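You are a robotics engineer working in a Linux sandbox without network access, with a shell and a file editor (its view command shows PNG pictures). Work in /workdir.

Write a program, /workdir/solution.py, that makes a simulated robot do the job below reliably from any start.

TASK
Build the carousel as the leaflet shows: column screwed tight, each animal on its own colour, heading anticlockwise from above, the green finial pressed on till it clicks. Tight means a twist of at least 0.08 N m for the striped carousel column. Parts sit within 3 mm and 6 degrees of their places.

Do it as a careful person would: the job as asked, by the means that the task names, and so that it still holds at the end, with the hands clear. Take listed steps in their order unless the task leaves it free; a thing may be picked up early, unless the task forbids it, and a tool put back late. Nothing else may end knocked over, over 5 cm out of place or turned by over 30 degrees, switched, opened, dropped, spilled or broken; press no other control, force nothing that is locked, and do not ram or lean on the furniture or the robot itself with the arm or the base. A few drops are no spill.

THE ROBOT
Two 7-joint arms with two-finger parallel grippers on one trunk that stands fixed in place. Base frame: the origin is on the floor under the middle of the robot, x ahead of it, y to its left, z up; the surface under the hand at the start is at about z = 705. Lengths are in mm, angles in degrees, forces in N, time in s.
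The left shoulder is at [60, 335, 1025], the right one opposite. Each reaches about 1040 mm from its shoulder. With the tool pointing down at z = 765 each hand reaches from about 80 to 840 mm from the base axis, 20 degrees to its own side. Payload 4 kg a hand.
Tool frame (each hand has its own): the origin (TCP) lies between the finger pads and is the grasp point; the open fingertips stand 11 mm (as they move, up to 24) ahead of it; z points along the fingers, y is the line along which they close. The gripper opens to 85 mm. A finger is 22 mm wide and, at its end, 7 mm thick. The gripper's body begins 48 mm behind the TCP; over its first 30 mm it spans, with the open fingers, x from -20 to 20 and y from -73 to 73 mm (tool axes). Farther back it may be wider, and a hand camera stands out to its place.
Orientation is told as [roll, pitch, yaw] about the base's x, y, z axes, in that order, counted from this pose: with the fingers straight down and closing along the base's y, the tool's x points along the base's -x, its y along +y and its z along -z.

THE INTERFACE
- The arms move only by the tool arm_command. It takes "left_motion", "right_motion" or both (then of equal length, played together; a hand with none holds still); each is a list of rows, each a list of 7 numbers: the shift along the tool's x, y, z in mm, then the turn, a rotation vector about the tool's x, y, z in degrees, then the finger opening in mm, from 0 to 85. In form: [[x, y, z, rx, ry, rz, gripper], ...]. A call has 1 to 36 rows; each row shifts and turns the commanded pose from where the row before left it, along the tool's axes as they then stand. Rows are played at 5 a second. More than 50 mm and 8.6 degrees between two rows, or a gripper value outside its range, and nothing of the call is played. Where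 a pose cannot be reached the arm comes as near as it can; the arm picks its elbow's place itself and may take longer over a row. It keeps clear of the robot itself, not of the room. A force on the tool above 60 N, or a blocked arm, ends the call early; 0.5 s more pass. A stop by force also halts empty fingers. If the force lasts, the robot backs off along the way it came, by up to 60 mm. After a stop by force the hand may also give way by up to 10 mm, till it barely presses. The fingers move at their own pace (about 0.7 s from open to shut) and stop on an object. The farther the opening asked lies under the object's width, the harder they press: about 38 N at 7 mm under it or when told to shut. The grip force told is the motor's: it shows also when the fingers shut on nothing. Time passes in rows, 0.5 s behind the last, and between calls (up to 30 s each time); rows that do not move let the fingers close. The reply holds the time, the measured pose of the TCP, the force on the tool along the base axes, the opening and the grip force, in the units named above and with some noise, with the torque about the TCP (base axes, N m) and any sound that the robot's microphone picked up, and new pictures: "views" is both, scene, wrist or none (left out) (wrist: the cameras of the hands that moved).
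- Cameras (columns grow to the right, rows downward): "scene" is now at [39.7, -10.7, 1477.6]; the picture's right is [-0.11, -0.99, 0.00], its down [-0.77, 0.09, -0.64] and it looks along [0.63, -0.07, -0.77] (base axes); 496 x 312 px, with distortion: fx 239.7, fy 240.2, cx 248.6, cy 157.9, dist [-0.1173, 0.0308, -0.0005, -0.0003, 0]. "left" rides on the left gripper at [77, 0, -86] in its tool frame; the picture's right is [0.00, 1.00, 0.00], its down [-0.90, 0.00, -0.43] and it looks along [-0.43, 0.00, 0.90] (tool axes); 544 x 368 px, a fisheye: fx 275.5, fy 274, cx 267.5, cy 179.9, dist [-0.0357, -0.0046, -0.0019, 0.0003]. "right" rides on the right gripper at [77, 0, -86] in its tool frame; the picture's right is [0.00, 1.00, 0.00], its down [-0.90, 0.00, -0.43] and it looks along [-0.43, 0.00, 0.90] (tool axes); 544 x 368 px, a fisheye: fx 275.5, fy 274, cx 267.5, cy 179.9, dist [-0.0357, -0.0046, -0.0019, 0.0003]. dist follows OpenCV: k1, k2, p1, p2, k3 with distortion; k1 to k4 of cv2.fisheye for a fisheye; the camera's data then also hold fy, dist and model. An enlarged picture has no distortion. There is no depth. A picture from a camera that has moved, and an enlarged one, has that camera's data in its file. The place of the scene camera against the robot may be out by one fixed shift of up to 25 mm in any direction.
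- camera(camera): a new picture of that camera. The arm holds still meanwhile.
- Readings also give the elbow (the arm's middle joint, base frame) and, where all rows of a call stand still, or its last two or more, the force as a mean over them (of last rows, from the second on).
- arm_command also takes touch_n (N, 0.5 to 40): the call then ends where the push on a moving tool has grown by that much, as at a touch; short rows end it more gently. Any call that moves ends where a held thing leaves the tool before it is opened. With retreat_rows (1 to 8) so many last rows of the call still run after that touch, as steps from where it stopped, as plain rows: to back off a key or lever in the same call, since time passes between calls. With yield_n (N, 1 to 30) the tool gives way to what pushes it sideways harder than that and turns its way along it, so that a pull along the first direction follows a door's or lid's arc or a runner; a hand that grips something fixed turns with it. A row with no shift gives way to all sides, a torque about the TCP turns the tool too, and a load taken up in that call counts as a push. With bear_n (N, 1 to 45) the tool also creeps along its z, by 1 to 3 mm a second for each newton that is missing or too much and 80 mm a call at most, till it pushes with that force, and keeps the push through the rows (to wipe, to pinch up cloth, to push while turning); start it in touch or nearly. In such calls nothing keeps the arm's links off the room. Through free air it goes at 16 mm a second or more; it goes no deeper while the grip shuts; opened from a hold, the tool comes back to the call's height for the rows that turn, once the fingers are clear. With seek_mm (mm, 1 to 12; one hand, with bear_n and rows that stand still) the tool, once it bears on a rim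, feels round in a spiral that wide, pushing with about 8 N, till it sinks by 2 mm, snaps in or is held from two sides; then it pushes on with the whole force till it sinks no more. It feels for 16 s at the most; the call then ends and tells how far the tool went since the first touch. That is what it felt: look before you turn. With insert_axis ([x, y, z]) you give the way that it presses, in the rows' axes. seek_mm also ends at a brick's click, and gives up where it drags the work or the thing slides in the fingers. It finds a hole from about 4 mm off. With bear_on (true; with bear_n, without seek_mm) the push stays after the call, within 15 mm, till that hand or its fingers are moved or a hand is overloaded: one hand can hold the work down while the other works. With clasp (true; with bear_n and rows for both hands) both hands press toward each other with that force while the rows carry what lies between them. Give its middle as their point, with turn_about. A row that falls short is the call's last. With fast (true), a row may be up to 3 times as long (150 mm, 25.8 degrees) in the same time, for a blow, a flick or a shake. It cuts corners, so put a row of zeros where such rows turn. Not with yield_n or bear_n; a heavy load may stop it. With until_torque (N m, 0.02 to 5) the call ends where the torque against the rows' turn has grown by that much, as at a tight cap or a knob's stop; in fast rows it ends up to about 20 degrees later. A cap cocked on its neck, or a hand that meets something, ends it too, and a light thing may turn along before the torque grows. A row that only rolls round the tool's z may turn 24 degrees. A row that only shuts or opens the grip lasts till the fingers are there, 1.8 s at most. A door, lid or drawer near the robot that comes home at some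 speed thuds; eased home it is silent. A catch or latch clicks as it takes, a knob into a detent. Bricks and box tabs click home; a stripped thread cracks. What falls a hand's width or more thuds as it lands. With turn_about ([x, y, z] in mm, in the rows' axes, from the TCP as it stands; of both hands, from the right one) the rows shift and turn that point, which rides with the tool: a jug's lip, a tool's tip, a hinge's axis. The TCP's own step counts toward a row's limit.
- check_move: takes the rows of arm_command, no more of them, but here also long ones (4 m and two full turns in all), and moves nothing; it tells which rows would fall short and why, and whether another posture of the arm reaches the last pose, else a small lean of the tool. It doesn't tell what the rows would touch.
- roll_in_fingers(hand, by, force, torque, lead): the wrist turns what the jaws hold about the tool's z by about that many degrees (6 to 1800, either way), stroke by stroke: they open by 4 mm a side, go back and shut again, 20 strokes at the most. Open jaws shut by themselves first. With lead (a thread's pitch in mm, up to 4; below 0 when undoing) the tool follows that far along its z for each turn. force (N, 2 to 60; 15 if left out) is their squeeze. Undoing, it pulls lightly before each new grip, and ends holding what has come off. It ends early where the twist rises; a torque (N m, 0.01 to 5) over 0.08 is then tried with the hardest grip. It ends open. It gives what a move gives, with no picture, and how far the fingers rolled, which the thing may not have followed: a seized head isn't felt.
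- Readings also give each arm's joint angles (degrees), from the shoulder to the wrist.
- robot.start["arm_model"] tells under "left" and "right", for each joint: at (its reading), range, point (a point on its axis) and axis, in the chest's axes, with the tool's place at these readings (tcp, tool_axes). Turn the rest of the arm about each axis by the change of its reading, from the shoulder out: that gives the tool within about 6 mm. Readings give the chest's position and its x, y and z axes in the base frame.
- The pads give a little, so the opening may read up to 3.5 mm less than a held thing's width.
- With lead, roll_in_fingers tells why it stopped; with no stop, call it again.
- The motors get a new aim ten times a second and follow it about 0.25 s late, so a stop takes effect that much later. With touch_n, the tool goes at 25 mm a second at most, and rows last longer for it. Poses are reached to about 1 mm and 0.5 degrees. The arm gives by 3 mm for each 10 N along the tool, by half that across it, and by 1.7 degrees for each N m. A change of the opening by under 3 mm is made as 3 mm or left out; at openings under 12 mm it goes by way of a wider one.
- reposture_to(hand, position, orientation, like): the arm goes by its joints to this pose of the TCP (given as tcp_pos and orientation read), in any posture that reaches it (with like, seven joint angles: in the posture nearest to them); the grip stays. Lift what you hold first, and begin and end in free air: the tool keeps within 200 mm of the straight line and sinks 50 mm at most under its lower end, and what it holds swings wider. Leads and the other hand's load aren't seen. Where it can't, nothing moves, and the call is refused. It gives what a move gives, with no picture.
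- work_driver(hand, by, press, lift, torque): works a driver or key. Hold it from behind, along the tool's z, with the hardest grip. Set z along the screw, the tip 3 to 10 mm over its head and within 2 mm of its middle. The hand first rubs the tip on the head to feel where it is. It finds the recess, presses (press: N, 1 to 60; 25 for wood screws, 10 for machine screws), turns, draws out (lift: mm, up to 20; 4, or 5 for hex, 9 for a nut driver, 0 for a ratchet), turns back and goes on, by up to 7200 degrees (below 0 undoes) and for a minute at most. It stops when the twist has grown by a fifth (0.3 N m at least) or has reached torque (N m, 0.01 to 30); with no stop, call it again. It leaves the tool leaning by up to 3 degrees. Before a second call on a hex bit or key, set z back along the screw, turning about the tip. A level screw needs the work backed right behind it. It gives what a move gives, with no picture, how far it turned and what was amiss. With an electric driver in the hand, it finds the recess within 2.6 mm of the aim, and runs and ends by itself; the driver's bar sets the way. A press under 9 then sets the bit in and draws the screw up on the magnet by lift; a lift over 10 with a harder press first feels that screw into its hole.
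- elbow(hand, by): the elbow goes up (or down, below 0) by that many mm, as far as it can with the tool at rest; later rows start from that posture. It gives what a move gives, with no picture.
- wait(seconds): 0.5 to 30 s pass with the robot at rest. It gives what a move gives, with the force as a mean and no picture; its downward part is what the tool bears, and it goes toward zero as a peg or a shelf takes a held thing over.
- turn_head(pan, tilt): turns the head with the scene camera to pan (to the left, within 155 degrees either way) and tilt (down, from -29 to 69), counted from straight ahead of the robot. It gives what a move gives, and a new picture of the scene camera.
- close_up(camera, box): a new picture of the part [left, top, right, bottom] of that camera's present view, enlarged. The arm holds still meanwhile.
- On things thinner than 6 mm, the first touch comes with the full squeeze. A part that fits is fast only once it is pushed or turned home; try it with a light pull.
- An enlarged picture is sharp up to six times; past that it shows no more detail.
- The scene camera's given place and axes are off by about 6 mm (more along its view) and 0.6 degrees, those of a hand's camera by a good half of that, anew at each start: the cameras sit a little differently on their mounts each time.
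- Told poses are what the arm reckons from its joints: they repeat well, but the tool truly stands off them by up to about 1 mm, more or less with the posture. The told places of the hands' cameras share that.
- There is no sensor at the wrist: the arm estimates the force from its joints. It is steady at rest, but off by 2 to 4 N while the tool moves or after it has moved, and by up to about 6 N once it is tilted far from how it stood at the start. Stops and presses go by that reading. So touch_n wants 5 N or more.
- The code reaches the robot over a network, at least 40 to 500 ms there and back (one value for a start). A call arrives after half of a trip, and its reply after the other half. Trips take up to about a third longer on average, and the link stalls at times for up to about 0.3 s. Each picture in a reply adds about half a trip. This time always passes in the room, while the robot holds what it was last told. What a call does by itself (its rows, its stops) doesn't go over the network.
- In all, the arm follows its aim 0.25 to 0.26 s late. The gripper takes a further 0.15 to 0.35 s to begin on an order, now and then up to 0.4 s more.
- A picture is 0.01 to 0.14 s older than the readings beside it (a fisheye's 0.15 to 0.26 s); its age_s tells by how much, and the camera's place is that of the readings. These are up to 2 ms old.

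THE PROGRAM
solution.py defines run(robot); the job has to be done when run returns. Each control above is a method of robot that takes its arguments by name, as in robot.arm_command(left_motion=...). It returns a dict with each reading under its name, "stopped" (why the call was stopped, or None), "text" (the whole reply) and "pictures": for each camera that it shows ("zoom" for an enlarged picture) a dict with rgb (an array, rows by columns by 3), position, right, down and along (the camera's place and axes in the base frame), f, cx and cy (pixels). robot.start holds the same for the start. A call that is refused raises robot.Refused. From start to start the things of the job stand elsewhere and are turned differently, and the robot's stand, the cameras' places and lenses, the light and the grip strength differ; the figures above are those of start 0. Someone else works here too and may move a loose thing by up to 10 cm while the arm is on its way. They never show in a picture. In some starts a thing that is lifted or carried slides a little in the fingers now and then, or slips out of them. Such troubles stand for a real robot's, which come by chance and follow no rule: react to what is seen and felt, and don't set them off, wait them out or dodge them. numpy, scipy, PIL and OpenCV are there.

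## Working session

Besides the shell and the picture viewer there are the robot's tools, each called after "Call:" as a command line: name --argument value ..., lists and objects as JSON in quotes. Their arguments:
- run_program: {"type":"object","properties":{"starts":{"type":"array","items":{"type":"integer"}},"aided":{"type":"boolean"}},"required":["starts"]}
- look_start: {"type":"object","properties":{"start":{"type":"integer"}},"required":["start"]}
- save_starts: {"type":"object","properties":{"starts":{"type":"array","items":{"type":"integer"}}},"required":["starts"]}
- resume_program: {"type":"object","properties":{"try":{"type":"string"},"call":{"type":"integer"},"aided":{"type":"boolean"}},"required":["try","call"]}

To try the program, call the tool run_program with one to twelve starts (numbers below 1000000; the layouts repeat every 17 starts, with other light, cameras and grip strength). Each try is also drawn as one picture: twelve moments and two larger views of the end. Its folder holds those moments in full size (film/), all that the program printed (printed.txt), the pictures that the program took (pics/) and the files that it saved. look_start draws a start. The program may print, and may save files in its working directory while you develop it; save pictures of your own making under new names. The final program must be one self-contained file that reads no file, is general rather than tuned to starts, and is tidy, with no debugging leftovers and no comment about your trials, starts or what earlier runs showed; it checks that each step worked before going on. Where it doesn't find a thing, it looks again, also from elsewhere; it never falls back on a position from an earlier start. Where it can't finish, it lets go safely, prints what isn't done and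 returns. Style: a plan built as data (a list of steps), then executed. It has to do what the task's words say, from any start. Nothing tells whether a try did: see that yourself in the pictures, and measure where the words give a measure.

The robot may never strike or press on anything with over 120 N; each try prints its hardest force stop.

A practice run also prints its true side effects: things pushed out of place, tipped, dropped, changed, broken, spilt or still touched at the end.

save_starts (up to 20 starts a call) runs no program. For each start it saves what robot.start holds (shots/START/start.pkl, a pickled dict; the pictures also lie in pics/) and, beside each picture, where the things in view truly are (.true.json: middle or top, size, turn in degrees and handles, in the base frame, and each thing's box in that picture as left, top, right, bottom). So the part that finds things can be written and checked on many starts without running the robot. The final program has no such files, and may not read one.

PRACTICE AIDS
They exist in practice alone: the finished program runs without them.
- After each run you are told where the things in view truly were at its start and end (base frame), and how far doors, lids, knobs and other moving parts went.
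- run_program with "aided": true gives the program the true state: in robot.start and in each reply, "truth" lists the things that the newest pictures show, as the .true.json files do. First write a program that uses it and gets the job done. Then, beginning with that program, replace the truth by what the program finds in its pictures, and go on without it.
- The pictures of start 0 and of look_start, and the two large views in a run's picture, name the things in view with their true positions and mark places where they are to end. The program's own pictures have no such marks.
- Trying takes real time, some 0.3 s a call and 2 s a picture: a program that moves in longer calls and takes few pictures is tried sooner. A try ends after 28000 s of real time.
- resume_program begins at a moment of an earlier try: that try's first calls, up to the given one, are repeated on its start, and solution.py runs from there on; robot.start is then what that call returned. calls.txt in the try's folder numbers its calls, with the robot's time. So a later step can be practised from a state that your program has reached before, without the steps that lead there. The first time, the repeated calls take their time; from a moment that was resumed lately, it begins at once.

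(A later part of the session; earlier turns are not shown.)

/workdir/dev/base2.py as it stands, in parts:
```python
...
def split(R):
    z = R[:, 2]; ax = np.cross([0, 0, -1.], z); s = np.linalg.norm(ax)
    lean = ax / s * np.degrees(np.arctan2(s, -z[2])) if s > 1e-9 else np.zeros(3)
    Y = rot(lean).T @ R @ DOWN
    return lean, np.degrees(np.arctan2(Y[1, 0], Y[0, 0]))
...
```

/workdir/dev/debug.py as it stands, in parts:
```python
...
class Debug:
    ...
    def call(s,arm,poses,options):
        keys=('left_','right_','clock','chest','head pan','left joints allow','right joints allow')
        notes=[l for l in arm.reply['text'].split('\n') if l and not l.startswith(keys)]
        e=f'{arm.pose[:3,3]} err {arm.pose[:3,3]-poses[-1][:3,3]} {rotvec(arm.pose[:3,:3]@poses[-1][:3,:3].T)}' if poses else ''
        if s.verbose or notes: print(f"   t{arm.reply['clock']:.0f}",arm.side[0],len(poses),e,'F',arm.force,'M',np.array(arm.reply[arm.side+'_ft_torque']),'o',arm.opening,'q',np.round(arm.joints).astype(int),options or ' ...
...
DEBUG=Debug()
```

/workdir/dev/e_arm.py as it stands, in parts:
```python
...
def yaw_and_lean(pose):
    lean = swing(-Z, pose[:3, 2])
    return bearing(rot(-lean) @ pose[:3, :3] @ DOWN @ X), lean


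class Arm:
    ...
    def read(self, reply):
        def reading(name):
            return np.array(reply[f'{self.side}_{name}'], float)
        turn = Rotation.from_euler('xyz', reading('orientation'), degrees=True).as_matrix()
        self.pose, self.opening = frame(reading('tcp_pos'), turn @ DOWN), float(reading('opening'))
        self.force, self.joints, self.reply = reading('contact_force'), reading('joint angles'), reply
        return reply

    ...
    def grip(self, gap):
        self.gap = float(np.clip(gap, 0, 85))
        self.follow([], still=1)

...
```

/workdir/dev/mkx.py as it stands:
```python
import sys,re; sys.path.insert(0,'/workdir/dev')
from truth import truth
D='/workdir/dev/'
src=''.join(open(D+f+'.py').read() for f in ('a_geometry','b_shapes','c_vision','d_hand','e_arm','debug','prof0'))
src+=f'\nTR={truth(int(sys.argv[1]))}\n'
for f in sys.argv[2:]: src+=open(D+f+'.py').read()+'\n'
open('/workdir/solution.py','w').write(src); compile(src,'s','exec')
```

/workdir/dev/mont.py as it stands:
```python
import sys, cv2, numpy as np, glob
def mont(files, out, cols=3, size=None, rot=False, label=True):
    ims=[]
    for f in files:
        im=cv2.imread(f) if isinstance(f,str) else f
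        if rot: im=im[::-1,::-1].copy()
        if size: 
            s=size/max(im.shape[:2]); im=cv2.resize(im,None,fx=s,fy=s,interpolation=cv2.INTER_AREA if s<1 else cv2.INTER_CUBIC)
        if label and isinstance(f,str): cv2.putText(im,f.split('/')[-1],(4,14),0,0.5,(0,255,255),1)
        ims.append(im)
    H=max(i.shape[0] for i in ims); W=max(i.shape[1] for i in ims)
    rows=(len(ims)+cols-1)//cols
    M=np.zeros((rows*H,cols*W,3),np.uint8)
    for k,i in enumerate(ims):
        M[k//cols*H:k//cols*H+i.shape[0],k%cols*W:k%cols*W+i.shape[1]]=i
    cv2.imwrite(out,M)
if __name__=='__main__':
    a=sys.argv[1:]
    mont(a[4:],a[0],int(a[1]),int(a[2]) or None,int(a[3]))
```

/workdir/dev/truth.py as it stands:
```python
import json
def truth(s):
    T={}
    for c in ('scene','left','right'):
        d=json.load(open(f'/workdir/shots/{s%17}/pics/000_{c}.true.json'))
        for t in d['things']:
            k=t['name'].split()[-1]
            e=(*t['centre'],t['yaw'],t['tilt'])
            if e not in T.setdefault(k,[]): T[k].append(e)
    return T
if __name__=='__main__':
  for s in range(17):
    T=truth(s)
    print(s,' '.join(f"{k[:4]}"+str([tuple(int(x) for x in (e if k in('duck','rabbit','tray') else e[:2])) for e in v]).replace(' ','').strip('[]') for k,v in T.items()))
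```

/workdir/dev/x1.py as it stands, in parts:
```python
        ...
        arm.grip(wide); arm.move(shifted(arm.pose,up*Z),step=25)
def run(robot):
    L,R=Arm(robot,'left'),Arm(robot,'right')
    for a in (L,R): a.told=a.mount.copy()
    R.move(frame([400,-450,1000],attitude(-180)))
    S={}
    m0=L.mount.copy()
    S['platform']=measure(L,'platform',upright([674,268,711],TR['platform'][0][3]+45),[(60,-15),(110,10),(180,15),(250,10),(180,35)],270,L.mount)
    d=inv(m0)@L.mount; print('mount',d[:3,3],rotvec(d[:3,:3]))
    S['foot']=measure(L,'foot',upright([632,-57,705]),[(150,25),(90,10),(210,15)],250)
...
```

```bash
cd /workdir; cut -c1-420 runs/007_start9/printed.txt | grep -v "^{'clock" | head -150
```

```text
   t5 r 22 [ 399.5 -449.9 1000.6] err [-0.5  0.1  0.6] [ 0.  -0.2  0.2] F [-1.4  0.1 -0.3] M [-0.05 -0.13 -0.09] o 85.2 q [ -3  10  20 105  -4  66  24]  
   t8 l 8 [634.5 199.5 865.4] err [ 0.01 -0.25 -0.39] [-0.05 -0.08  0.07] F [-1.7 -1.5 -1. ] M [ 0.41 -0.18 -0.11] o 85.2 q [18 45 -5 75 21 59 88]  
   t10 l 7 [678.3 257.1 886.2] err [0.29 0.38 0.28] [-0.13  0.06  0.08] F [ 0.3 -0.5 -0.7] M [ 0.17  0.   -0.26] o 85.2 q [-1 48 -7 65 -5 64 69]  
   t13 l 9 [672.2 267.6 886.8] err [ 0.3  -0.31  0.45] [ 0.19 -0.   -0.25] F [-1.  -0.1 -1.2] M [ 0.18 -0.2  -0.26] o 85.2 q [ 16  40  17  82 -14  44   4]  
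   t16 l 9 [677.2 279.3 885.6] err [-0.98  0.08 -0.32] [-0.03 -0.09  0.08] F [-0.5 -1.2 -1.4] M [ 0.42 -0.08 -0.14] o 85.2 q [ 27  52  38  64 -21  69 -64]  
   t19 l 10 [617.4 268.  876.2] err [0.56 0.09 0.29] [ 0.   0.2 -0.1] F [-1.3 -1.3 -1.6] M [ 0.18 -0.31 -0.02] o 85.2 q [ 17  30  11 116  -9   0   0]  
 FIT platform [1, 2, 3, 4, 5] [673.94 267.7  711.19] yaw -28.6 tilt [0.05 0.1 ] 0.98 3237
mount [ 0.02 -1.02  5.43] [-0.53 -0.24  0.28]
   t23 l 7 [606.5 -43.8 884.1] err [ 0.08 -0.29 -0.84] [ 0.06 -0.26  0.18] F [ 0.2 -0.8 -1.3] M [ 0.24 -0.19 -0.16] o 85.2 q [40 40  8 85 -6 30 -1]  
   t25 l 8 [631.6 -66.  887.7] err [0.71 0.34 0.18] [-0.3  0.  -0.2] F [-0.9 -0.3 -0.5] M [ 0.14 -0.06 -0.1 ] o 85.2 q [ 27  58 -11  42   1  74  57]  
   t30 l 15 [629.  -60.2 888. ] err [-0.56 -0.51  0.23] [0.33 0.19 0.2 ] F [-0.2 -1.5 -1.1] M [ 0.27  0.   -0.05] o 85.2 q [ 48  58  22  45  -5  73 -66]  
 FIT foot [6, 7, 8] [631.66 -56.55 705.41] yaw 0.2 tilt [0.35 0.07] 0.95 591
   t33 l 7 [688.4 124.4 841.1] err [0.2  0.37 0.16] [-0.07 -0.19 -0.  ] F [-0.5 -0.7 -0.3] M [ 0.1  -0.17 -0.15] o 85.2 q [16 44 -3 87  2 24  1]  
   t36 l 8 [715.6 111.7 843.9] err [-0.09  0.64 -0.39] [-0.13  0.18 -0.13] F [ 0.2 -0.1  0.5] M [ 0.04  0.02 -0.1 ] o 85.2 q [  7  62 -23  45  12  71  59]  
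 FIT ring [12, 13] [715.25 115.13 711.34] yaw 0.1 tilt [2.02 0.75] 0.9 389
   t38 l 10 [715.2 114.8 885.9] err [-0.05 -0.33  0.09] [0.2 0.1 0.4] F [ 0.1 -0.2 -0.7] M [ 0.1  -0.06 -0.15] o 56.4 q [ 17  64  -4  30   4  87 -20]  
   t40 l 3 [715.  115.1 781.1] err [-0.25 -0.03  0.29] [-0.2 -0.1 -0.5] F [ 0.5 -0.5 -0.9] M [ 0.18  0.14 -0.22] o 56.4 q [ 17  68  -4  40   4  72 -19]  
   t41 l 1 [716.2 114.6 775.8] err [ 0.95 -0.53 -0.01] [0.3 0.3 0.4] F [-0.7  0.1 -1.1] M [ 0.02 -0.02 -0.21] o 56.4 q [ 17  69  -4  38   4  73 -20]  
   t42 l 1 [714.5 115.5 775.8] err [-0.75  0.37 -0.01] [-0.2 -0.2 -0.1] F [ 0.5 -0.1  0.5] M [ 0.07  0.1  -0.18] o 56.4 q [ 17  68  -4  41   4  71 -19]  
   t43 l 1 [716.1 115.2 775.9] err [0.85 0.07 0.09] [-0.2 -0.2 -0.1] F [ 1.  -0.9 -0.3] M [ 0.16  0.18 -0.18] o 56.4 q [ 17  68  -4  40   4  72 -19]  
   t44 l 1 [714.6 114.4 775.2] err [-0.65 -0.73 -0.61] [ 0.3  0.3 -0.1] F [-0.9 -0.1 -0.4] M [ 0.02 -0.09 -0.09] o 56.4 q [ 17  69  -4  39   4  73 -20]  
   t45 l 1 [715.3 115.9 776.1] err [0.05 0.77 0.29] [-0.2 -0.2  0.4] F [-0.4 -0.2 -1.2] M [ 0.01  0.03 -0.1 ] o 56.4 q [ 17  68  -4  40   4  72 -20]  
 FIT ring [14] [715.82 115.08 710.69] yaw -0.0 tilt [0.06 0.14] 0.91 217
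   t47 l 5 [714.8 115.3 735.1] err [-0.45  0.17 -0.71] [-0.2 -0.1 -0.1] F [-0.1 -0.5  0.3] M [ 0.16 -0.01 -0.15] o 56.4 q [ 17  71  -4  41   4  68 -19] {'touch_n': 8} 
   t49 l 0  F [ 0.4 -0.1  0. ] M [ 0.15  0.06 -0.13] o 40.0 q [ 17  71  -4  41   4  68 -20]  
grip force 34.8
   t51 l 6 [715.6 115.6 885.6] err [0.7 0.4 0.3] [ 0. -0.  0.] F [-0.6 -0.1 -0.4] M [ 0.16 -0.1  -0.16] o 40.0 q [ 17  63  -3  30   3  87 -19]  
 FIT ring_held [15] [716.73 115.27 861.27] yaw 0.0 tilt [-0.02 -0.23] 0.75 135
  in hand change [0.78 0.26 0.38] [-0.02  0.23 -0.  ]
   t53 l 5 [630.6 -56.7 858.5] err [-0.71 -0.22  1.14] [ 0.1 -0.1  0.1] F [ 0.1 -0.4 -0.9] M [ 0.08  0.07 -0.02] o 40.0 q [ 34  64  -3  34   3  83 -35]  
   t54 l 2 [630.8 -56.5 806.3] err [-0.51 -0.02 -1.06] [-0.3  0.3 -0.1] F [-0.2  0.  -0.7] M [ 0.06  0.01 -0.16] o 40.0 q [ 33  66  -3  38   3  76 -35]  
   t55 l 1 [631.8 -57.  808.7] err [ 0.49 -0.52  1.34] [ 0.2 -0.2 -0.1] F [-0.6 -0.5 -0.7] M [ 0.15 -0.14 -0.13] o 40.0 q [ 34  66  -2  38   3  76 -35]  
   t56 l 1 [630.7 -56.9 806.6] err [-0.61 -0.42 -0.76] [-0.3  0.3 -0.1] F [-0.2 -0.7 -0.8] M [ 0.09 -0.05 -0.11] o 40.0 q [ 33  66  -3  38   2  76 -35]  
   t57 l 1 [631.8 -55.9 807.8] err [0.49 0.58 0.44] [ 0.2 -0.3 -0.1] F [-0.7  0.2  0.1] M [-0.11 -0.08 -0.15] o 40.0 q [ 34  66  -2  38   3  76 -35]  
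   t58 l 1 [630.8 -56.8 807.7] err [-0.51 -0.32  0.34] [-0.3  0.3 -0.1] F [-0.3 -0.5 -0.7] M [ 0.07 -0.08 -0.18] o 40.0 q [ 33  66  -3  38   2  76 -35]  
 FIT ring_held [16] [631.71 -57.38 783.39] yaw -0.1 tilt [-0.12  0.17] 0.85 153
  in hand change [0.69 0.38 0.35] [ 0.18  0.13 -0.  ]
   t62 l 7 [631.6 -56.  749.4] err [0.29 0.48 3.04] [ 0.2 -0.2 -0.1] F [-1.1 -0.9  1.1] M [ 0.18 -0.13 -0.14] o 40.0 q [ 34  70  -2  40   3  70 -35] {'touch_n': 7} ["stopped in row 7 (left hand): the force on the tool changed by as much as was asked; the commanded pose now lies on the row's line, as far along as the tool got"]
PUT ring left to go [0.38 0.56 0.04]
   t63 l 0  F [-0.9 -0.9  0.5] M [ 0.16 -0.11 -0.14] o 52.4 q [ 34  70  -2  40   3  70 -35]  
   t65 l 6 [632.  -56.4 879.6] err [ 0.4 -0.4  0.2] [ 0. -0. -0.] F [ 0.8 -0.8 -0.9] M [ 0.22  0.03 -0.19] o 52.4 q [ 34  64  -2  31   2  86 -35]  
   t66 l 4 [634.  -59.1 859. ] err [-0.49  0.25  0.3 ] [-0. -0. -0.] F [-0.5 -0.6 -1.1] M [ 0.11 -0.11 -0.01] o 52.4 q [31 55 -8 54  8 61 -8]  
   t69 l 8 [631.3 -60.5 858.1] err [ 0.63 -0.14 -0.6 ] [0.1  0.2  0.17] F [ 0.3 -0.4 -1.4] M [-0.02  0.02 -0.15] o 52.4 q [ 22  61 -24  45  14  71  52]  
 FIT ring [17, 18] [632.65 -55.6  725.58] yaw 0.0 tilt [ 3.55 -0.  ] 0.72 308
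   t72 l 12 [673.2 267.5 910.4] err [-0.74 -0.2   0.35] [-0.2 -0.3  0.2] F [-0.5 -1.2  0. ] M [ 0.24 -0.12 -0.18] o 48.4 q [ 5 48 -2 58  2 74 -7]  
   t74 l 3 [674.3 268.6 794.6] err [ 0.36  0.9  -0.45] [ 0.  0. -0.] F [ 0.2 -0.4 -0.5] M [ 0.14 -0.03  0.05] o 48.4 q [ 5 56 -2 65  2 60 -7]  
   t75 l 1 [672.8 267.4 789.5] err [-1.14 -0.3  -0.55] [-0.   0.1 -0. ] F [1.1 0.3 0.3] M [ 0.1   0.11 -0.09] o 48.4 q [ 5 56 -2 66  2 59 -7]  
   t76 l 1 [674.6 267.6 790. ] err [ 0.66 -0.1  -0.05] [-0.   0.1 -0. ] F [ 0.6 -1.4  0. ] M [ 0.24  0.08 -0.05] o 48.4 q [ 5 56 -2 65  2 59 -7]  
   t77 l 1 [673.6 267.3 790.1] err [-0.34 -0.4   0.05] [-0.   0.1 -0. ] F [ 0.4 -1.   0. ] M [ 0.19  0.05 -0.14] o 48.4 q [ 5 56 -2 65  2 59 -7]  
   t78 l 1 [673.6 268.5 790.3] err [-0.34  0.8   0.25] [-0.   0.1 -0. ] F [ 1.2 -1.  -0.1] M [ 0.19  0.16 -0.15] o 48.4 q [ 5 56 -2 65  2 59 -7]  
   t79 l 1 [674.7 267.3 790.2] err [ 0.76 -0.4   0.15] [-0.   0.1 -0. ] F [ 0.  -0.1 -0.5] M [ 0.06  0.   -0.16] o 48.4 q [ 5 56 -2 65  2 59 -7]  
 FIT platform [19] [674.24 267.22 711.15] yaw -28.6 tilt [0.12 0.04] 0.94 516
   t81 l 5 [674.  267.7 749.5] err [ 0.06 -0.   -0.55] [ 0.  -0.4  0. ] F [-0.2 -1.1 -0.2] M [ 0.34 -0.06 -0.17] o 48.4 q [ 5 59 -2 67  2 54 -7] {'touch_n': 8} 
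   t83 l 0  F [-0.4 -0.8  0.6] M [ 0.19 -0.08 -0.14] o 32.0 q [ 5 59 -2 67  2 54 -7]  
grip force 43.0
   t86 l 7 [674.6 267.9 910.3] err [0.5 0.1 0.5] [-0. -0. -0.] F [ 0.1  0.  -1.4] M [ 0.15  0.02 -0.15] o 32.0 q [ 5 48 -2 58  1 74 -6]  
 FIT platform_held [20] [674.75 267.59 871.51] yaw -28.6 tilt [-0.04  0.04] 0.95 434
  in hand change [0.31 0.21 0.18] [-0.04 -0.04  0.  ]
   t89 l 8 [630.  -56.7 870.6] err [-1.84 -0.16 -1.42] [ 0.15  0.26 -0.2 ] F [-0.8 -1.1 -2.4] M [ 0.25  0.   -0.15] o 32.0 q [32 64 -6 33  6 84 -6]  
   t90 l 2 [632.4 -55.4 822.6] err [0.56 1.14 0.58] [-0.  -0.  -0.2] F [-1.  -1.2 -2.6] M [ 0.29 -0.08 -0.18] o 32.0 q [32 65 -6 38  6 77 -6]  
   t91 l 1 [632.2 -56.6 821.2] err [ 0.36 -0.06 -0.82] [0.05 0.09 0.3 ] F [-0.2  0.  -2.3] M [ 0.12 -0.02 -0.25] o 32.0 q [32 66 -6 37  6 77 -6]  
   t92 l 1 [631.7 -57.3 822.9] err [-0.14 -0.76  0.88] [-0.03 -0.45 -0.2 ] F [-0.7 -0.3 -3.3] M [ 0.17 -0.09 -0.16] o 32.0 q [32 65 -6 38  6 76 -6]  
   t93 l 1 [631.8 -56.2 821.4] err [-0.04  0.34 -0.62] [0.05 0.09 0.3 ] F [ 0.1 -0.8 -1.9] M [ 0.27  0.02 -0.15] o 32.0 q [32 65 -6 38  6 77 -6]  
   t94 l 1 [631.6 -57.  821.6] err [-0.24 -0.46 -0.42] [ 0.05  0.09 -0.2 ] F [ 0.1  0.4 -1.5] M [ 0.07  0.   -0.13] o 32.0 q [32 66 -6 37  6 77 -6]  
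 FIT platform_held [21] [631.48 -57.4  782.74] yaw -58.9 tilt [0.14 0.12] 0.94 433
  in hand change [0.32 0.31 0.25] [ 0.06 -0.08  0.08]
   t97 l 5 [632.4 -56.6 776. ] err [ 0.56 -0.06  2.98] [ 0.05  0.09 -0.2 ] F [-1.   0.   2.9] M [ 0.26  0.   -0.11] o 32.0 q [32 68 -6 40  6 72 -6] {'touch_n': 7} 
PUT platform left to go [ 0.5  -0.02 -0.02]
   t99 l 0  F [-0.3 -0.4  0.6] M [ 0.24 -0.04 -0.1 ] o 48.4 q [32 68 -6 40  6 72 -6]  
   t101 l 6 [631.  -56.  903.4] err [-1.4  0.6 -2.6] [-0. -0. -0.] F [ 0.5 -1.1 -0.9] M [ 0.29  0.08 -0.06] o 48.4 q [33 63 -6 28  5 89 -5]  
   t102 l 3 [619.5 -50.5 917.7] err [0.68 0.   0.49] [ 0.03 -0.13  0.23] F [ 0.4  1.1 -0.9] M [-0.01  0.01 -0.21] o 48.4 q [ 31  43  -7  71  10  46 -11]  
   t105 l 8 [630.3 -70.7 917.2] err [-0.17  0.71  0.05] [-0.2   0.1  -0.12] F [ 0.4 -0.8 -0.5] M [ 0.21  0.07 -0.08] o 48.4 q [ 24  60 -26  37  14  80  52]  
 FIT platform [22, 23] [632.11 -56.63 737.13] yaw -58.8 tilt [0.12 0.05] 0.98 1212
   t108 l 9 [644.2 115.9 911.8] err [-0.2   0.14 -0.22] [ 0.12 -0.26  0.14] F [-1.2 -0.8 -0.6] M [ 0.14 -0.2  -0.14] o 48.4 q [16 42 -7 72  6 57 -4]  
   t111 l 8 [640.7  84.5 908.5] err [-0.22 -1.19  0.33] [-0.05  0.3   0.1 ] F [-0.5 -0.6 -1. ] M [ 0.13 -0.08 -0.12] o 48.4 q [ 15  52 -20  52  16  78  49]  
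 FIT column [24, 25] [635.62 118.75 713.82] yaw -0.4 tilt [0.28 0.04] 0.56 228
   t114 l 9 [635.6 119.3 921.2] err [-0.02  0.55  0.38] [-0.2   0.03  0.1 ] F [-0.3 -1.1 -0.8] M [ 0.23  0.03 -0.1 ] o 42.4 q [ 18  47  -6  57   4  75 -12]  
   t115 l 3 [636.  119.1 826.3] err [0.38 0.35 0.48] [-0.2   0.03 -0.1 ] F [-0.3 -0.9  0.8] M [ 0.2  -0.06 -0.07] o 42.4 q [ 17  53  -6  65   5  63 -13]  
   t116 l 1 [635.1 118.5 820. ] err [-0.52 -0.25 -0.82] [ 0.31  0.05 -0.1 ] F [0.5 0.  0.1] M [ 0.13  0.23 -0.05] o 42.4 q [ 18  53  -6  65   6  62 -14]  
   t117 l 1 [635.7 118.3 820.5] err [ 0.08 -0.45 -0.32] [ 0.31  0.05 -0.1 ] F [ 0.4 -0.3  0.6] M [0.19 0.19 0.  ] o 42.4 q [ 18  53  -6  65   6  62 -14]  
   t118 l 1 [635.7 119.3 821.5] err [0.08 0.55 0.68] [-0.19 -0.47 -0.1 ] F [ 0.  -1.3  0.5] M [0.35 0.09 0.01] o 42.4 q [ 17  53  -6  66   6  61 -13]  
   t119 l 1 [636.  118.7 820.4] err [ 0.38 -0.05 -0.42] [-0.2   0.03  0.4 ] F [-0.7 -0.7 -0.5] M [ 0.2  -0.09  0.  ] o 42.4 q [ 17  53  -6  65   5  62 -14]  
   t120 l 1 [635.9 118.7 820.4] err [ 0.28 -0.05 -0.42] [-0.2   0.03 -0.1 ] F [-0.5 -0.5 -0.6] M [ 0.2  -0.06 -0.03] o 42.4 q [ 17  53  -6  65   5  62 -13]  
 FIT column [26] [636.63 119.   713.31] yaw 0.1 tilt [0.11 0.22] 0.61 151
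   t123 l 4 [634.8 118.6 780.5] err [-0.82 -0.15 -0.32] [ 0.33  0.14 -0.1 ] F [-0.2 -0.8  1.1] M [ 0.27 -0.11 -0.14] o 42.4 q [ 18  56  -6  66   6  58 -14] {'touch_n': 8} 
   t124 l 0  F [-0.3 -0.9  1.3] M [ 0.23 -0.12 -0.13] o 25.6 q [ 18  56  -6  66   6  58 -14]  
grip force 42.9
   t127 l 6 [635.3 119.  921.5] err [0.4 0.4 0.5] [ 0.  0. -0.] F [ 0.   0.  -0.1] M [ 0.11  0.07 -0.17] o 25.6 q [ 18  48  -6  57   5  76 -13]  
 FIT column_held [27] [636.94 118.76 853.42] yaw 0.0 tilt [0.4  0.18] 0.77 176
  in hand change [0.98 0.22 0.9 ] [ 0.36 -0.25 -0.02]
   t128 l 4 [630.6 -56.8 899.3] err [-0.33 -0.36 -0.29] [ 0.12 -0.19 -0.  ] F [-0.2 -0.4 -0.8] M [ 0.09 -0.09 -0.13] o 25.6 q [33 64 -8 28  8 89 -6]  
   t130 l 2 [631.1 -56.3 849.5] err [ 0.17  0.14 -0.09] [-0.02  0.36  0.1 ] F [-1.3  0.6  0. ] M [ 0.07 -0.12 -0.03] o 25.6 q [32 65 -8 33  8 82 -6]  
 FIT column_held [28] [632.24 -57.18 781.62] yaw -19.9 tilt [0.41 0.45] 0.75 172
  in hand change [1.1  0.23 0.7 ] [ 0.33 -0.29  0.  ]
   t131 l 2 [631.6 -55.8 839.9] err [0.67 0.64 9.31] [-0.31  0.06  0.  ] F [-0.4 -0.1  0.6] M [ 0.13 -0.08 -0.12] o 25.6 q [32 65 -8 35  8 80 -6] {'touch_n': 7} ["stopped in row 2 (left hand): the force on the tool changed by as much as was asked; the commanded pose now lies on the row's line, as far along as the tool got"]
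PUT column left to go [0.59 0.28 6.31]
   t194 l 1 [627.1 -53.9 836.4] err [0. 0. 0.] [0. 0. 0.] F [ 0.1  0.3 -1. ] M [ 0.04  0.05 -0.13] o 38.4 q [ 26  66 -29  38  27  80 156]  ['fingers rolled: 890.0', 'strokes: 6']
{'stopped': None, 'clock': 194.2, 'head pan, tilt': [-2.0, 51.1], 'fingers rolled': 890.0, 'strokes': 6, 'truth': [{'name': 'carousel foot', 'centre': [628.0, -54.0, 741.0], 'size': [132.0, 132.0, 72.0], 'yaw': 160.0, 'tilt': 0, 'foot_top_z': [705.0, 777.0]}, {'name': 'wooden spacer ring', 'centre': [628.0, -54.0, 731.0], 'size': [40.0, 40.0, 12.0], 'yaw': -112.0, 'tilt': 0, 'foot_top_z': [725.0, 737.0]}, {'name': 'c
   t256 l 1 [628.1 -53.7 836.7] err [0. 0. 0.] [0. 0. 0.] F [ 0.7 -0.5 -0.7] M [ 0.27  0.18 -0.09] o 38.4 q [ 26  66 -29  38  27  79 156]  ['fingers rolled: 720.0', 'strokes: 5']
{'stopped': None, 'clock': 255.7, 'head pan, tilt': [-2.0, 51.1], 'fingers rolled': 720.0, 'strokes': 5, 'truth': [{'name': 'carousel foot', 'centre': [628.0, -54.0, 741.0], 'size': [132.0, 132.0, 72.0], 'yaw': 11.0, 'tilt': 0, 'foot_top_z': [705.0, 777.0]}, {'name': 'wooden spacer ring', 'centre': [628.0, -54.0, 731.0], 'size': [40.0, 40.0, 12.0], 'yaw': 101.0, 'tilt': 0, 'foot_top_z': [725.0, 737.0]}, {'name': 'car
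   t317 l 1 [624.2 -50.5 837.2] err [0. 0. 0.] [0. 0. 0.] F [ 0.8 -1.6  0.4] M [ 0.27  0.24 -0.17] o 38.4 q [ 25  65 -30  41  27  78 155]  ['fingers rolled: 720.0', 'strokes: 5']
{'stopped': None, 'clock': 316.9, 'head pan, tilt': [-2.0, 51.1], 'fingers rolled': 720.0, 'strokes': 5, 'truth': [{'name': 'carousel foot', 'centre': [624.0, -51.0, 741.0], 'size': [132.0, 132.0, 72.0], 'yaw': 14.0, 'tilt': 0, 'foot_top_z': [705.0, 777.0]}, {'name': 'wooden spacer ring', 'centre': [624.0, -51.0, 731.0], 'size': [40.0, 40.0, 12.0], 'yaw': 106.0, 'tilt': 0, 'foot_top_z': [725.0, 737.0]}, {'name': 'car
   t318 l 0  F [ 0.9 -1.6  0.5] M [ 0.29  0.25 -0.18] o 50.4 q [ 25  65 -30  41  27  78 155]  
   t319 l 3 [623.  -50.8 936.7] err [-1.2 -0.3 -0.4] [-0.  -0.  -0.1] F [ 0.6 -0.6 -1.1] M [ 0.01  0.15 -0.18] o 50.4 q [ 27  62 -30  29  26  92 158]  
   t322 l 21 [636.8 -59.4 943.3] err [-34.95  21.58 -16.72] [  -6.73    0.25 -117.98] F [-0.4 -0.7 -0.3] M [ 0.2  -0.03 -0.23] o 50.4 q [ 34  72 -23   2  23 107 114]  ['left hand out of reach, approached as far as the arm can: row 7 (row 7: joint 4 at its end (1 is at the shoulder); short by 4.0 mm and 5.0 degrees)']
   t323 l 8 [635.2 -61.3 945.2] err [  4.66  42.19 -14.82] [ -4.53   2.76 -53.65] F [ 0.7 -0.9  0.2] M [ 0.26  0.16 -0.07] o 50.4 q [ 34  71 -20   2  20 107 109]  ['left hand out of reach, approached as far as the arm can: row 1 (row 1: joint 4 at its end (1 is at the shoulder); short by 3.0 mm and 3.0 degrees)']
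 FIT column [33, 34] [624.85 -48.84 772.25] yaw 1.1 tilt [0.34 1.05] 0.48 208
   t324 l 14 [635.8 -61.9 942.2] err [-56.26  30.8   71.95] [ -17.73   -0.79 -110.3 ] F [-0.3 -1.7  0.1] M [ 0.35 -0.06 -0.09] o 50.4 q [ 34  71 -20   2  20 107 106]  ['left hand out of reach, approached as far as the arm can: row 1 (row 1: joint 4 at its end (1 is at the shoulder); short by 5.0 mm and 5.0 degrees)']
   t325 l 7 [634.  -65.3 936.2] err [ 3.46 61.63 65.95] [-13.1    6.77 -47.12] F [-0.4 -1.1  0.2] M [ 0.23 -0.06 -0.07] o 50.4 q [ 35  72 -20   1  20 107 103]  ['left hand out of reach, approached as far as the arm can: row 1 (row 1: joint 4 at its end (1 is at the shoulder); short by 7.0 mm and 4.0 degrees)']
 FIT foot [35, 36] [631.66 -56.55 705.41] yaw 0.0 tilt [0. 0.] 0.0 0
```

View /workdir/runs/007_start9/film.png

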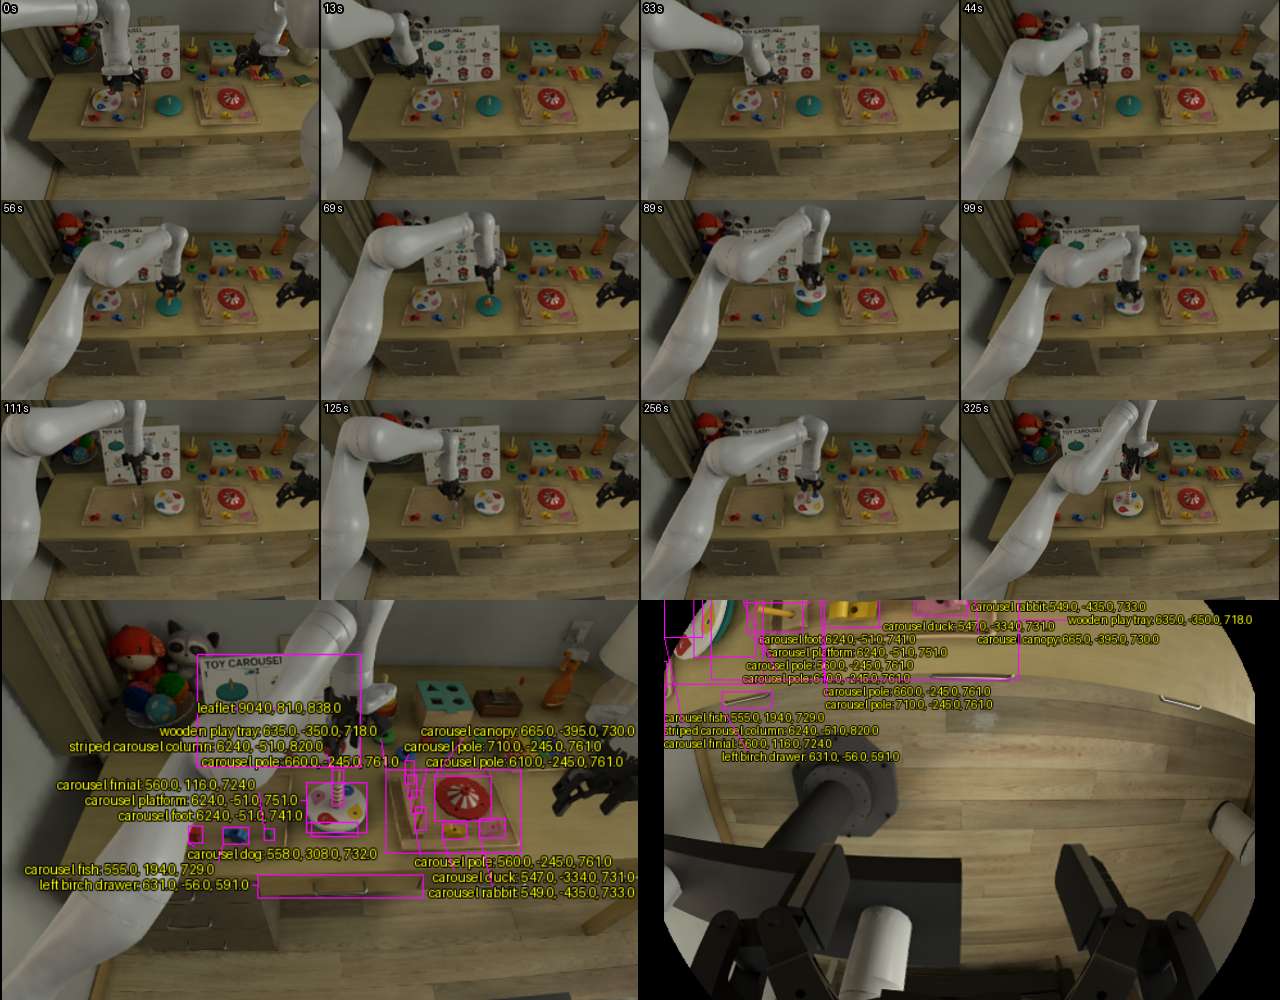

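```bash
cd /workdir && grep "^{'stopped" runs/007_start9/printed.txt | python3 -c "
import sys
for l in sys.stdin:
    d=eval(l); print([(t['name'].split()[-1],t['centre'],t['yaw']) for t in d['truth'] if t['name'].split()[-1] in('foot','column','platform','ring')])
"; tail -25 runs/007_start9/calls.txt; cd runs/007_start9; python3 ../../dev/mont.py ../../tmp/m.png 4 480 0 f014_ring.jpg f016_ring_held.jpg f018_ring.jpg f021_platform_held.jpg f025_column.jpg f026_column.jpg f028_column_held.jpg f008_foot.jpg
```

```text
[('foot', [628.0, -54.0, 741.0], 160.0), ('ring', [628.0, -54.0, 731.0], -112.0), ('platform', [628.0, -54.0, 751.0], -122.0), ('column', [628.0, -54.0, 821.0], 78.0)]
[('foot', [628.0, -54.0, 741.0], 11.0), ('ring', [628.0, -54.0, 731.0], 101.0), ('platform', [628.0, -53.0, 751.0], 93.0), ('column', [628.0, -54.0, 820.0], 80.0)]
[('foot', [624.0, -51.0, 741.0], 14.0), ('ring', [624.0, -51.0, 731.0], 106.0), ('platform', [624.0, -51.0, 751.0], 101.0), ('column', [624.0, -51.0, 820.0], 83.0)]
89 122.6 s arm_command
90 124.5 s arm_command
91 126.7 s arm_command
92 126.8 s close_up
93 128.4 s arm_command
94 129.6 s arm_command
95 129.6 s close_up
96 131.3 s arm_command
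97 131.4 s camera
98 194.2 s roll_in_fingers
99 194.3 s camera
100 255.7 s roll_in_fingers
101 255.8 s camera
102 316.9 s roll_in_fingers
103 317.0 s camera
104 318.2 s arm_command
105 319.4 s arm_command
106 321.5 s arm_command
107 321.6 s close_up
108 322.6 s arm_command
109 322.7 s close_up
110 323.7 s arm_command
111 323.8 s close_up
112 324.9 s arm_command
113 325.0 s close_up
```

View /workdir/tmp/m.png

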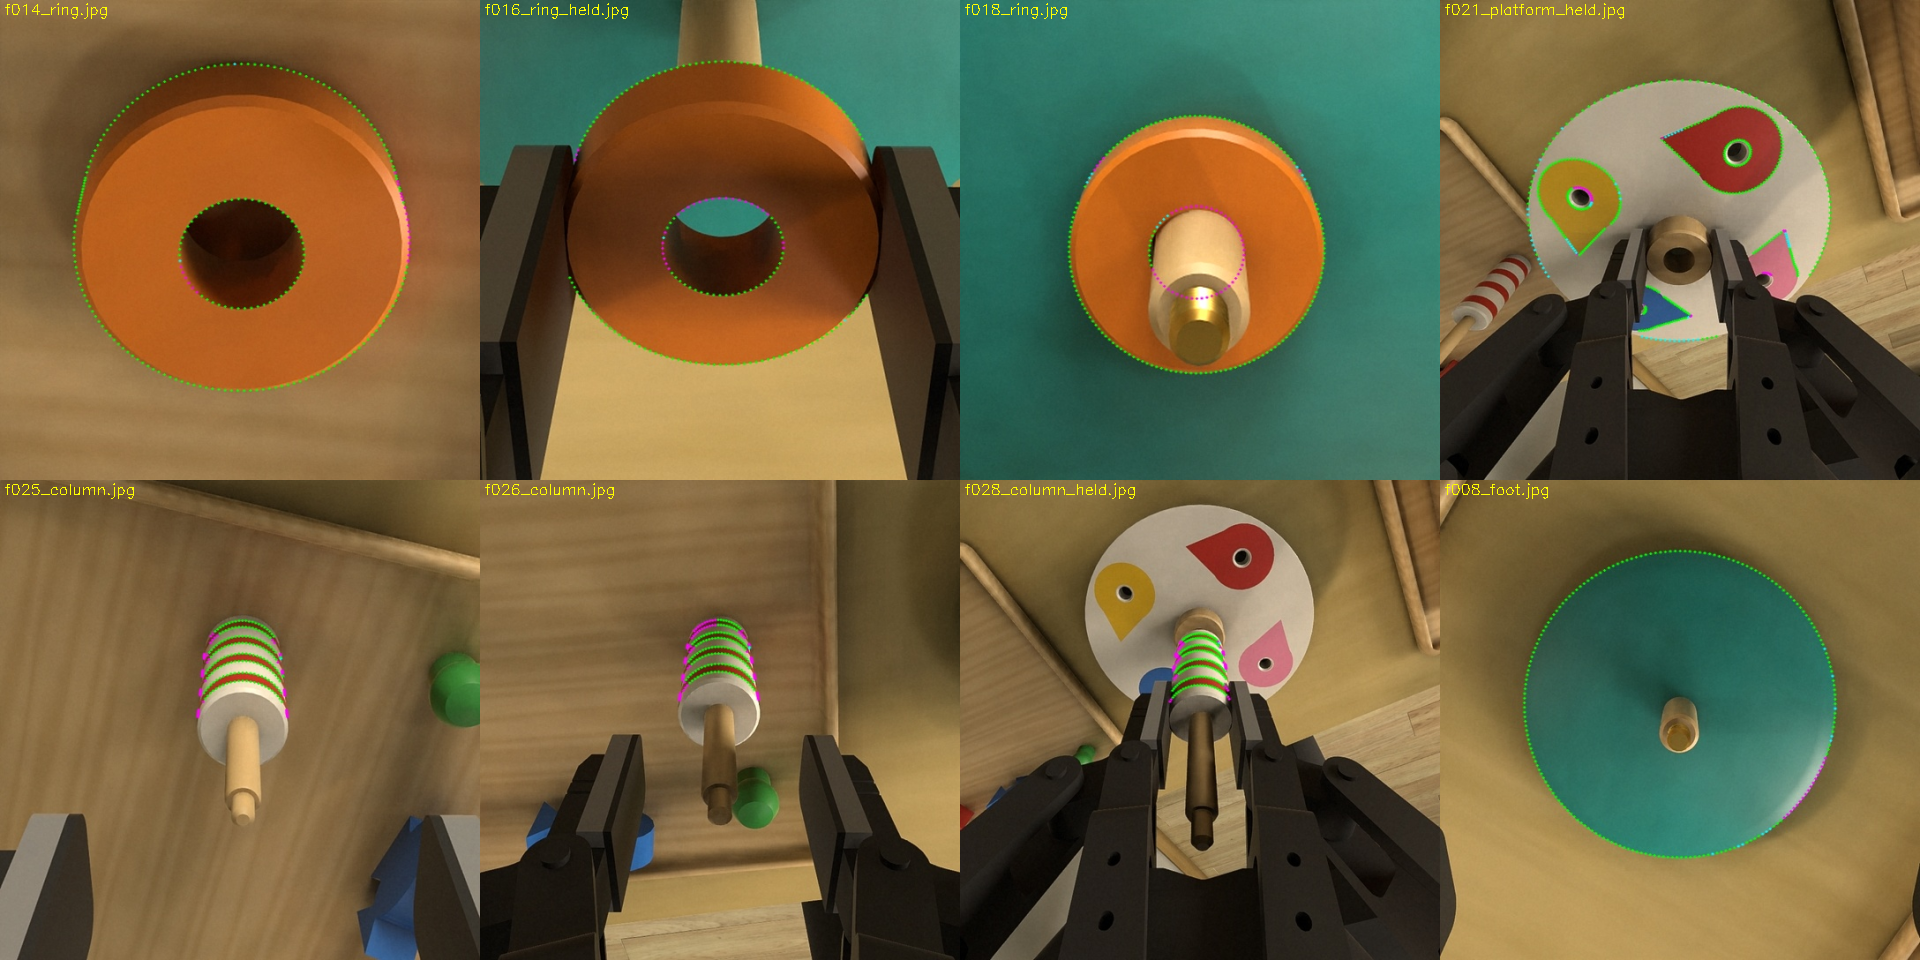

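```bash
cd /workdir && sed -i '/^def run(robot):/,$!b' dev/x1.py && python3 - <<'E'
s=open('/workdir/dev/x1.py').read()
open('/workdir/dev/x0.py','w').write(s[:s.index('def run(robot)')]+'''
def tr(r,*names): return [(t['name'].split()[-1],t['centre'],t['yaw'],t['tilt']) for t in r.get('truth',[]) if t['name'].split()[-1] in names]
def roll(arm,by,step=20,**kw):
    n=int(np.ceil(abs(by)/step)); y0=yaw_and_lean(arm.pose)[0]
    r=arm.read(arm.robot.arm_command(**{arm.side+'_motion':[[0,0,0,0,0,by/n,arm.gap]]*n},**kw)); DEBUG.call(arm,[arm.pose],kw)
    return r
''')
E
cat > dev/x2.py <<'E'
def run(robot):
    robot.start.setdefault('pictures',{})
    robot.start['pictures'].setdefault('right',robot.start['pictures']['left'])
    L=Arm(robot,'left'); L.gap=0
    def T(): print('      ',tr(robot.camera(camera='left'),'foot','column','platform'))
    roll(L,160,bear_n=10,until_torque=0.15); T()
    for k in range(5):
        L.grip(40); roll(L,-10-(L.joints[6]+150)); L.grip(0)
        r=roll(L,320,step=16,bear_n=20,until_torque=0.15); T()
        if r['stopped']: break
    print(r['text'])
    if L.joints[6]>60:
        L.grip(40); roll(L,-150); L.grip(0)
    for k in range(8):
        r=roll(L,8,step=2,bear_n=20); T()
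    r=L.read(robot.wait(seconds=1)); DEBUG.call(L,[L.pose],{})
    for k in range(6):
        r=roll(L,-8,step=2,bear_n=20); T()
E
python3 dev/mkx.py 9 x0 x2
```

```text
(no output)
```

Call:
resume_program --try "007_start9" --call 97 --aided true

```text
start 9: the program ran to its end; ended at 174 s after 36 calls; force stops 0; side effects: carousel column is still touched; picture: runs/008_start9/film.png
truly, at the start (base frame, mm): carousel foot middle [632.0, -57.0, 741.0], turned 178.0 degrees; wooden spacer ring middle [716.0, 115.0, 717.0], turned -93.0 degrees; carousel platform middle [674.0, 268.0, 725.0], turned -73.0 degrees; carousel pole middle [560.0, -245.0, 761.0], turned -90.0 degrees; carousel pole middle [610.0, -245.0, 761.0], turned -90.0 degrees; carousel pole middle [660.0, -245.0, 761.0], turned -90.0 degrees; carousel pole middle [710.0, -245.0, 761.0], turned -90.0 degrees; carousel dog middle [558.0, 308.0, 732.0], turned -85.0 degrees; carousel duck middle [547.0, -334.0, 731.0], turned 85.0 degrees; carousel fish middle [555.0, 194.0, 729.0], turned -105.0 degrees; carousel rabbit middle [549.0, -435.0, 733.0], turned -80.0 degrees; carousel canopy middle [665.0, -395.0, 730.0], turned -80.0 degrees; striped carousel column middle [636.0, 120.0, 765.0], turned -93.0 degrees; carousel finial middle [560.0, 116.0, 724.0], turned -93.0 degrees; wooden play tray middle [641.0, 219.0, 712.0], turned -93.0 degrees; wooden play tray middle [635.0, -350.0, 718.0], turned -90.0 degrees
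truly, at the end (base frame, mm): carousel foot middle [633.0, -57.0, 741.0], turned 178.0 degrees; carousel platform middle [633.0, -58.0, 751.0], turned -103.0 degrees; carousel pole middle [560.0, -245.0, 761.0], turned -90.0 degrees; carousel pole middle [610.0, -245.0, 761.0], turned -90.0 degrees; carousel pole middle [660.0, -245.0, 761.0], turned -90.0 degrees; carousel pole middle [710.0, -245.0, 761.0], turned -90.0 degrees; carousel dog middle [558.0, 308.0, 732.0], turned -85.0 degrees; carousel duck middle [547.0, -334.0, 731.0], turned 85.0 degrees; carousel fish middle [555.0, 194.0, 729.0], turned -105.0 degrees; carousel rabbit middle [549.0, -435.0, 733.0], turned -80.0 degrees; carousel canopy middle [665.0, -395.0, 730.0], turned -80.0 degrees; striped carousel column middle [633.0, -57.0, 823.0], turned -63.0 degrees; carousel finial middle [560.0, 116.0, 724.0], turned -93.0 degrees; left birch drawer middle [631.0, -56.0, 591.0], slid to 0.0 (shut 0.0, open 304.0); leaflet middle [904.0, 81.0, 838.0], turned -86.0 degrees; wooden play tray middle [635.0, -350.0, 718.0], turned -90.0 degrees
truly, parts that move: top grey drawer slides from 0 (shut) to 296 (open) mm: 0 at the start, 0 to 0 on the way, 0 at the end; left birch drawer slides from 0 (shut) to 304 (open) mm: 0 at the start, 0 to 0 on the way, 0 at the end
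9.2] err [0. 0. 0.] [0. 0. 0.] F [-6.9  2.4 19.4] M [ 0.52  0.37 -0.04] o 25.6 q [ 39  66  18  36 -17  79  61] {'bear_n': 20} 
       [('foot', [632.0, -57.0, 741.0], 178.0, 0), ('platform', [632.0, -57.0, 751.0], -103.0, 0), ('column', [633.0, -57.0, 823.0], -103.0, 0)]
   t163 l 1 [632.6 -57.3 829.1] err [0. 0. 0.] [0. 0. 0.] F [-5.7  3.8 20.1] M [ 0.48  0.5  -0.05] o 25.6 q [ 38  66  16  36 -15  79  69] {'bear_n': 20} 
       [('foot', [633.0, -57.0, 741.0], 178.0, 0), ('platform', [632.0, -57.0, 751.0], -103.0, 0), ('column', [633.0, -57.0, 823.0], -111.0, 0)]
   t165 l 1 [632.7 -57.3 829.1] err [0. 0. 0.] [0. 0. 0.] F [-5.5  3.7 20.2] M [ 0.47  0.51 -0.06] o 25.6 q [ 38  66  16  36 -15  79  69]  
   t167 l 1 [632.9 -57.4 829.1] err [0. 0. 0.] [0. 0. 0.] F [-6.   3.3 20.1] M [ 0.36  0.49 -0.21] o 25.6 q [ 38  66  17  36 -16  80  61] {'bear_n': 20} 
       [('foot', [633.0, -57.0, 741.0], 178.0, 0), ('platform', [633.0, -57.0, 751.0], -103.0, 0), ('column', [633.0, -57.0, 823.0], -103.0, 0)]
   t168 l 1 [633.1 -57.5 829.2] err [0. 0. 0.] [0. 0. 0.] F [-6.5  4.1 19.2] M [ 0.28  0.38 -0.06] o 25.6 q [ 39  66  18  36 -17  80  53] {'bear_n': 20} 
       [('foot', [633.0, -57.0, 741.0], 178.0, 0), ('platform', [633.0, -57.0, 751.0], -103.0, 0), ('column', [633.0, -57.0, 823.0], -95.0, 0)]
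   t170 l 1 [633.2 -57.5 829.2] err [0. 0. 0.] [0. 0. 0.] F [-5.7  4.3 19.8] M [ 0.17  0.57 -0.14] o 25.6 q [ 39  66  20  36 -18  80  46] {'bear_n': 20} 
       [('foot', [633.0, -57.0, 741.0], 178.0, 0), ('platform', [633.0, -58.0, 751.0], -103.0, 0), ('column', [633.0, -57.0, 823.0], -87.0, 0)]
   t171 l 1 [633.3 -57.6 829.2] err [0. 0. 0.] [0. 0. 0.] F [-6.4  3.8 19.8] M [ 0.17  0.41 -0.23] o 25.6 q [ 39  66  21  36 -19  80  38] {'bear_n': 20} 
       [('foot', [633.0, -57.0, 741.0], 178.0, 0), ('platform', [633.0, -58.0, 751.0], -103.0, 0), ('column', [633.0, -57.0, 823.0], -79.0, 0)]
   t173 l 1 [633.4 -57.6 829.2] err [0. 0. 0.] [0. 0. 0.] F [-7.   3.6 20.2] M [ 0.42  0.15 -0.13] o 25.6 q [ 40  66  22  37 -20  80  31] {'bear_n': 20} 
       [('foot', [633.0, -57.0, 741.0], 178.0, 0), ('platform', [633.0, -58.0, 751.0], -103.0, 0), ('column', [633.0, -57.0, 823.0], -71.0, 0)]
   t174 l 1 [633.4 -57.7 829.3] err [0. 0. 0.] [0. 0. 0.] F [-6.4  3.1 19.5] M [ 0.49  0.34 -0.12] o 25.6 q [ 40  66  23  37 -21  80  23] {'bear_n': 20} 
       [('foot', [633.0, -57.0, 741.0], 178.0, 0), ('platform', [633.0, -58.0, 751.0], -103.0, 0), ('column', [633.0, -57.0, 823.0], -63.0, 0)]
```

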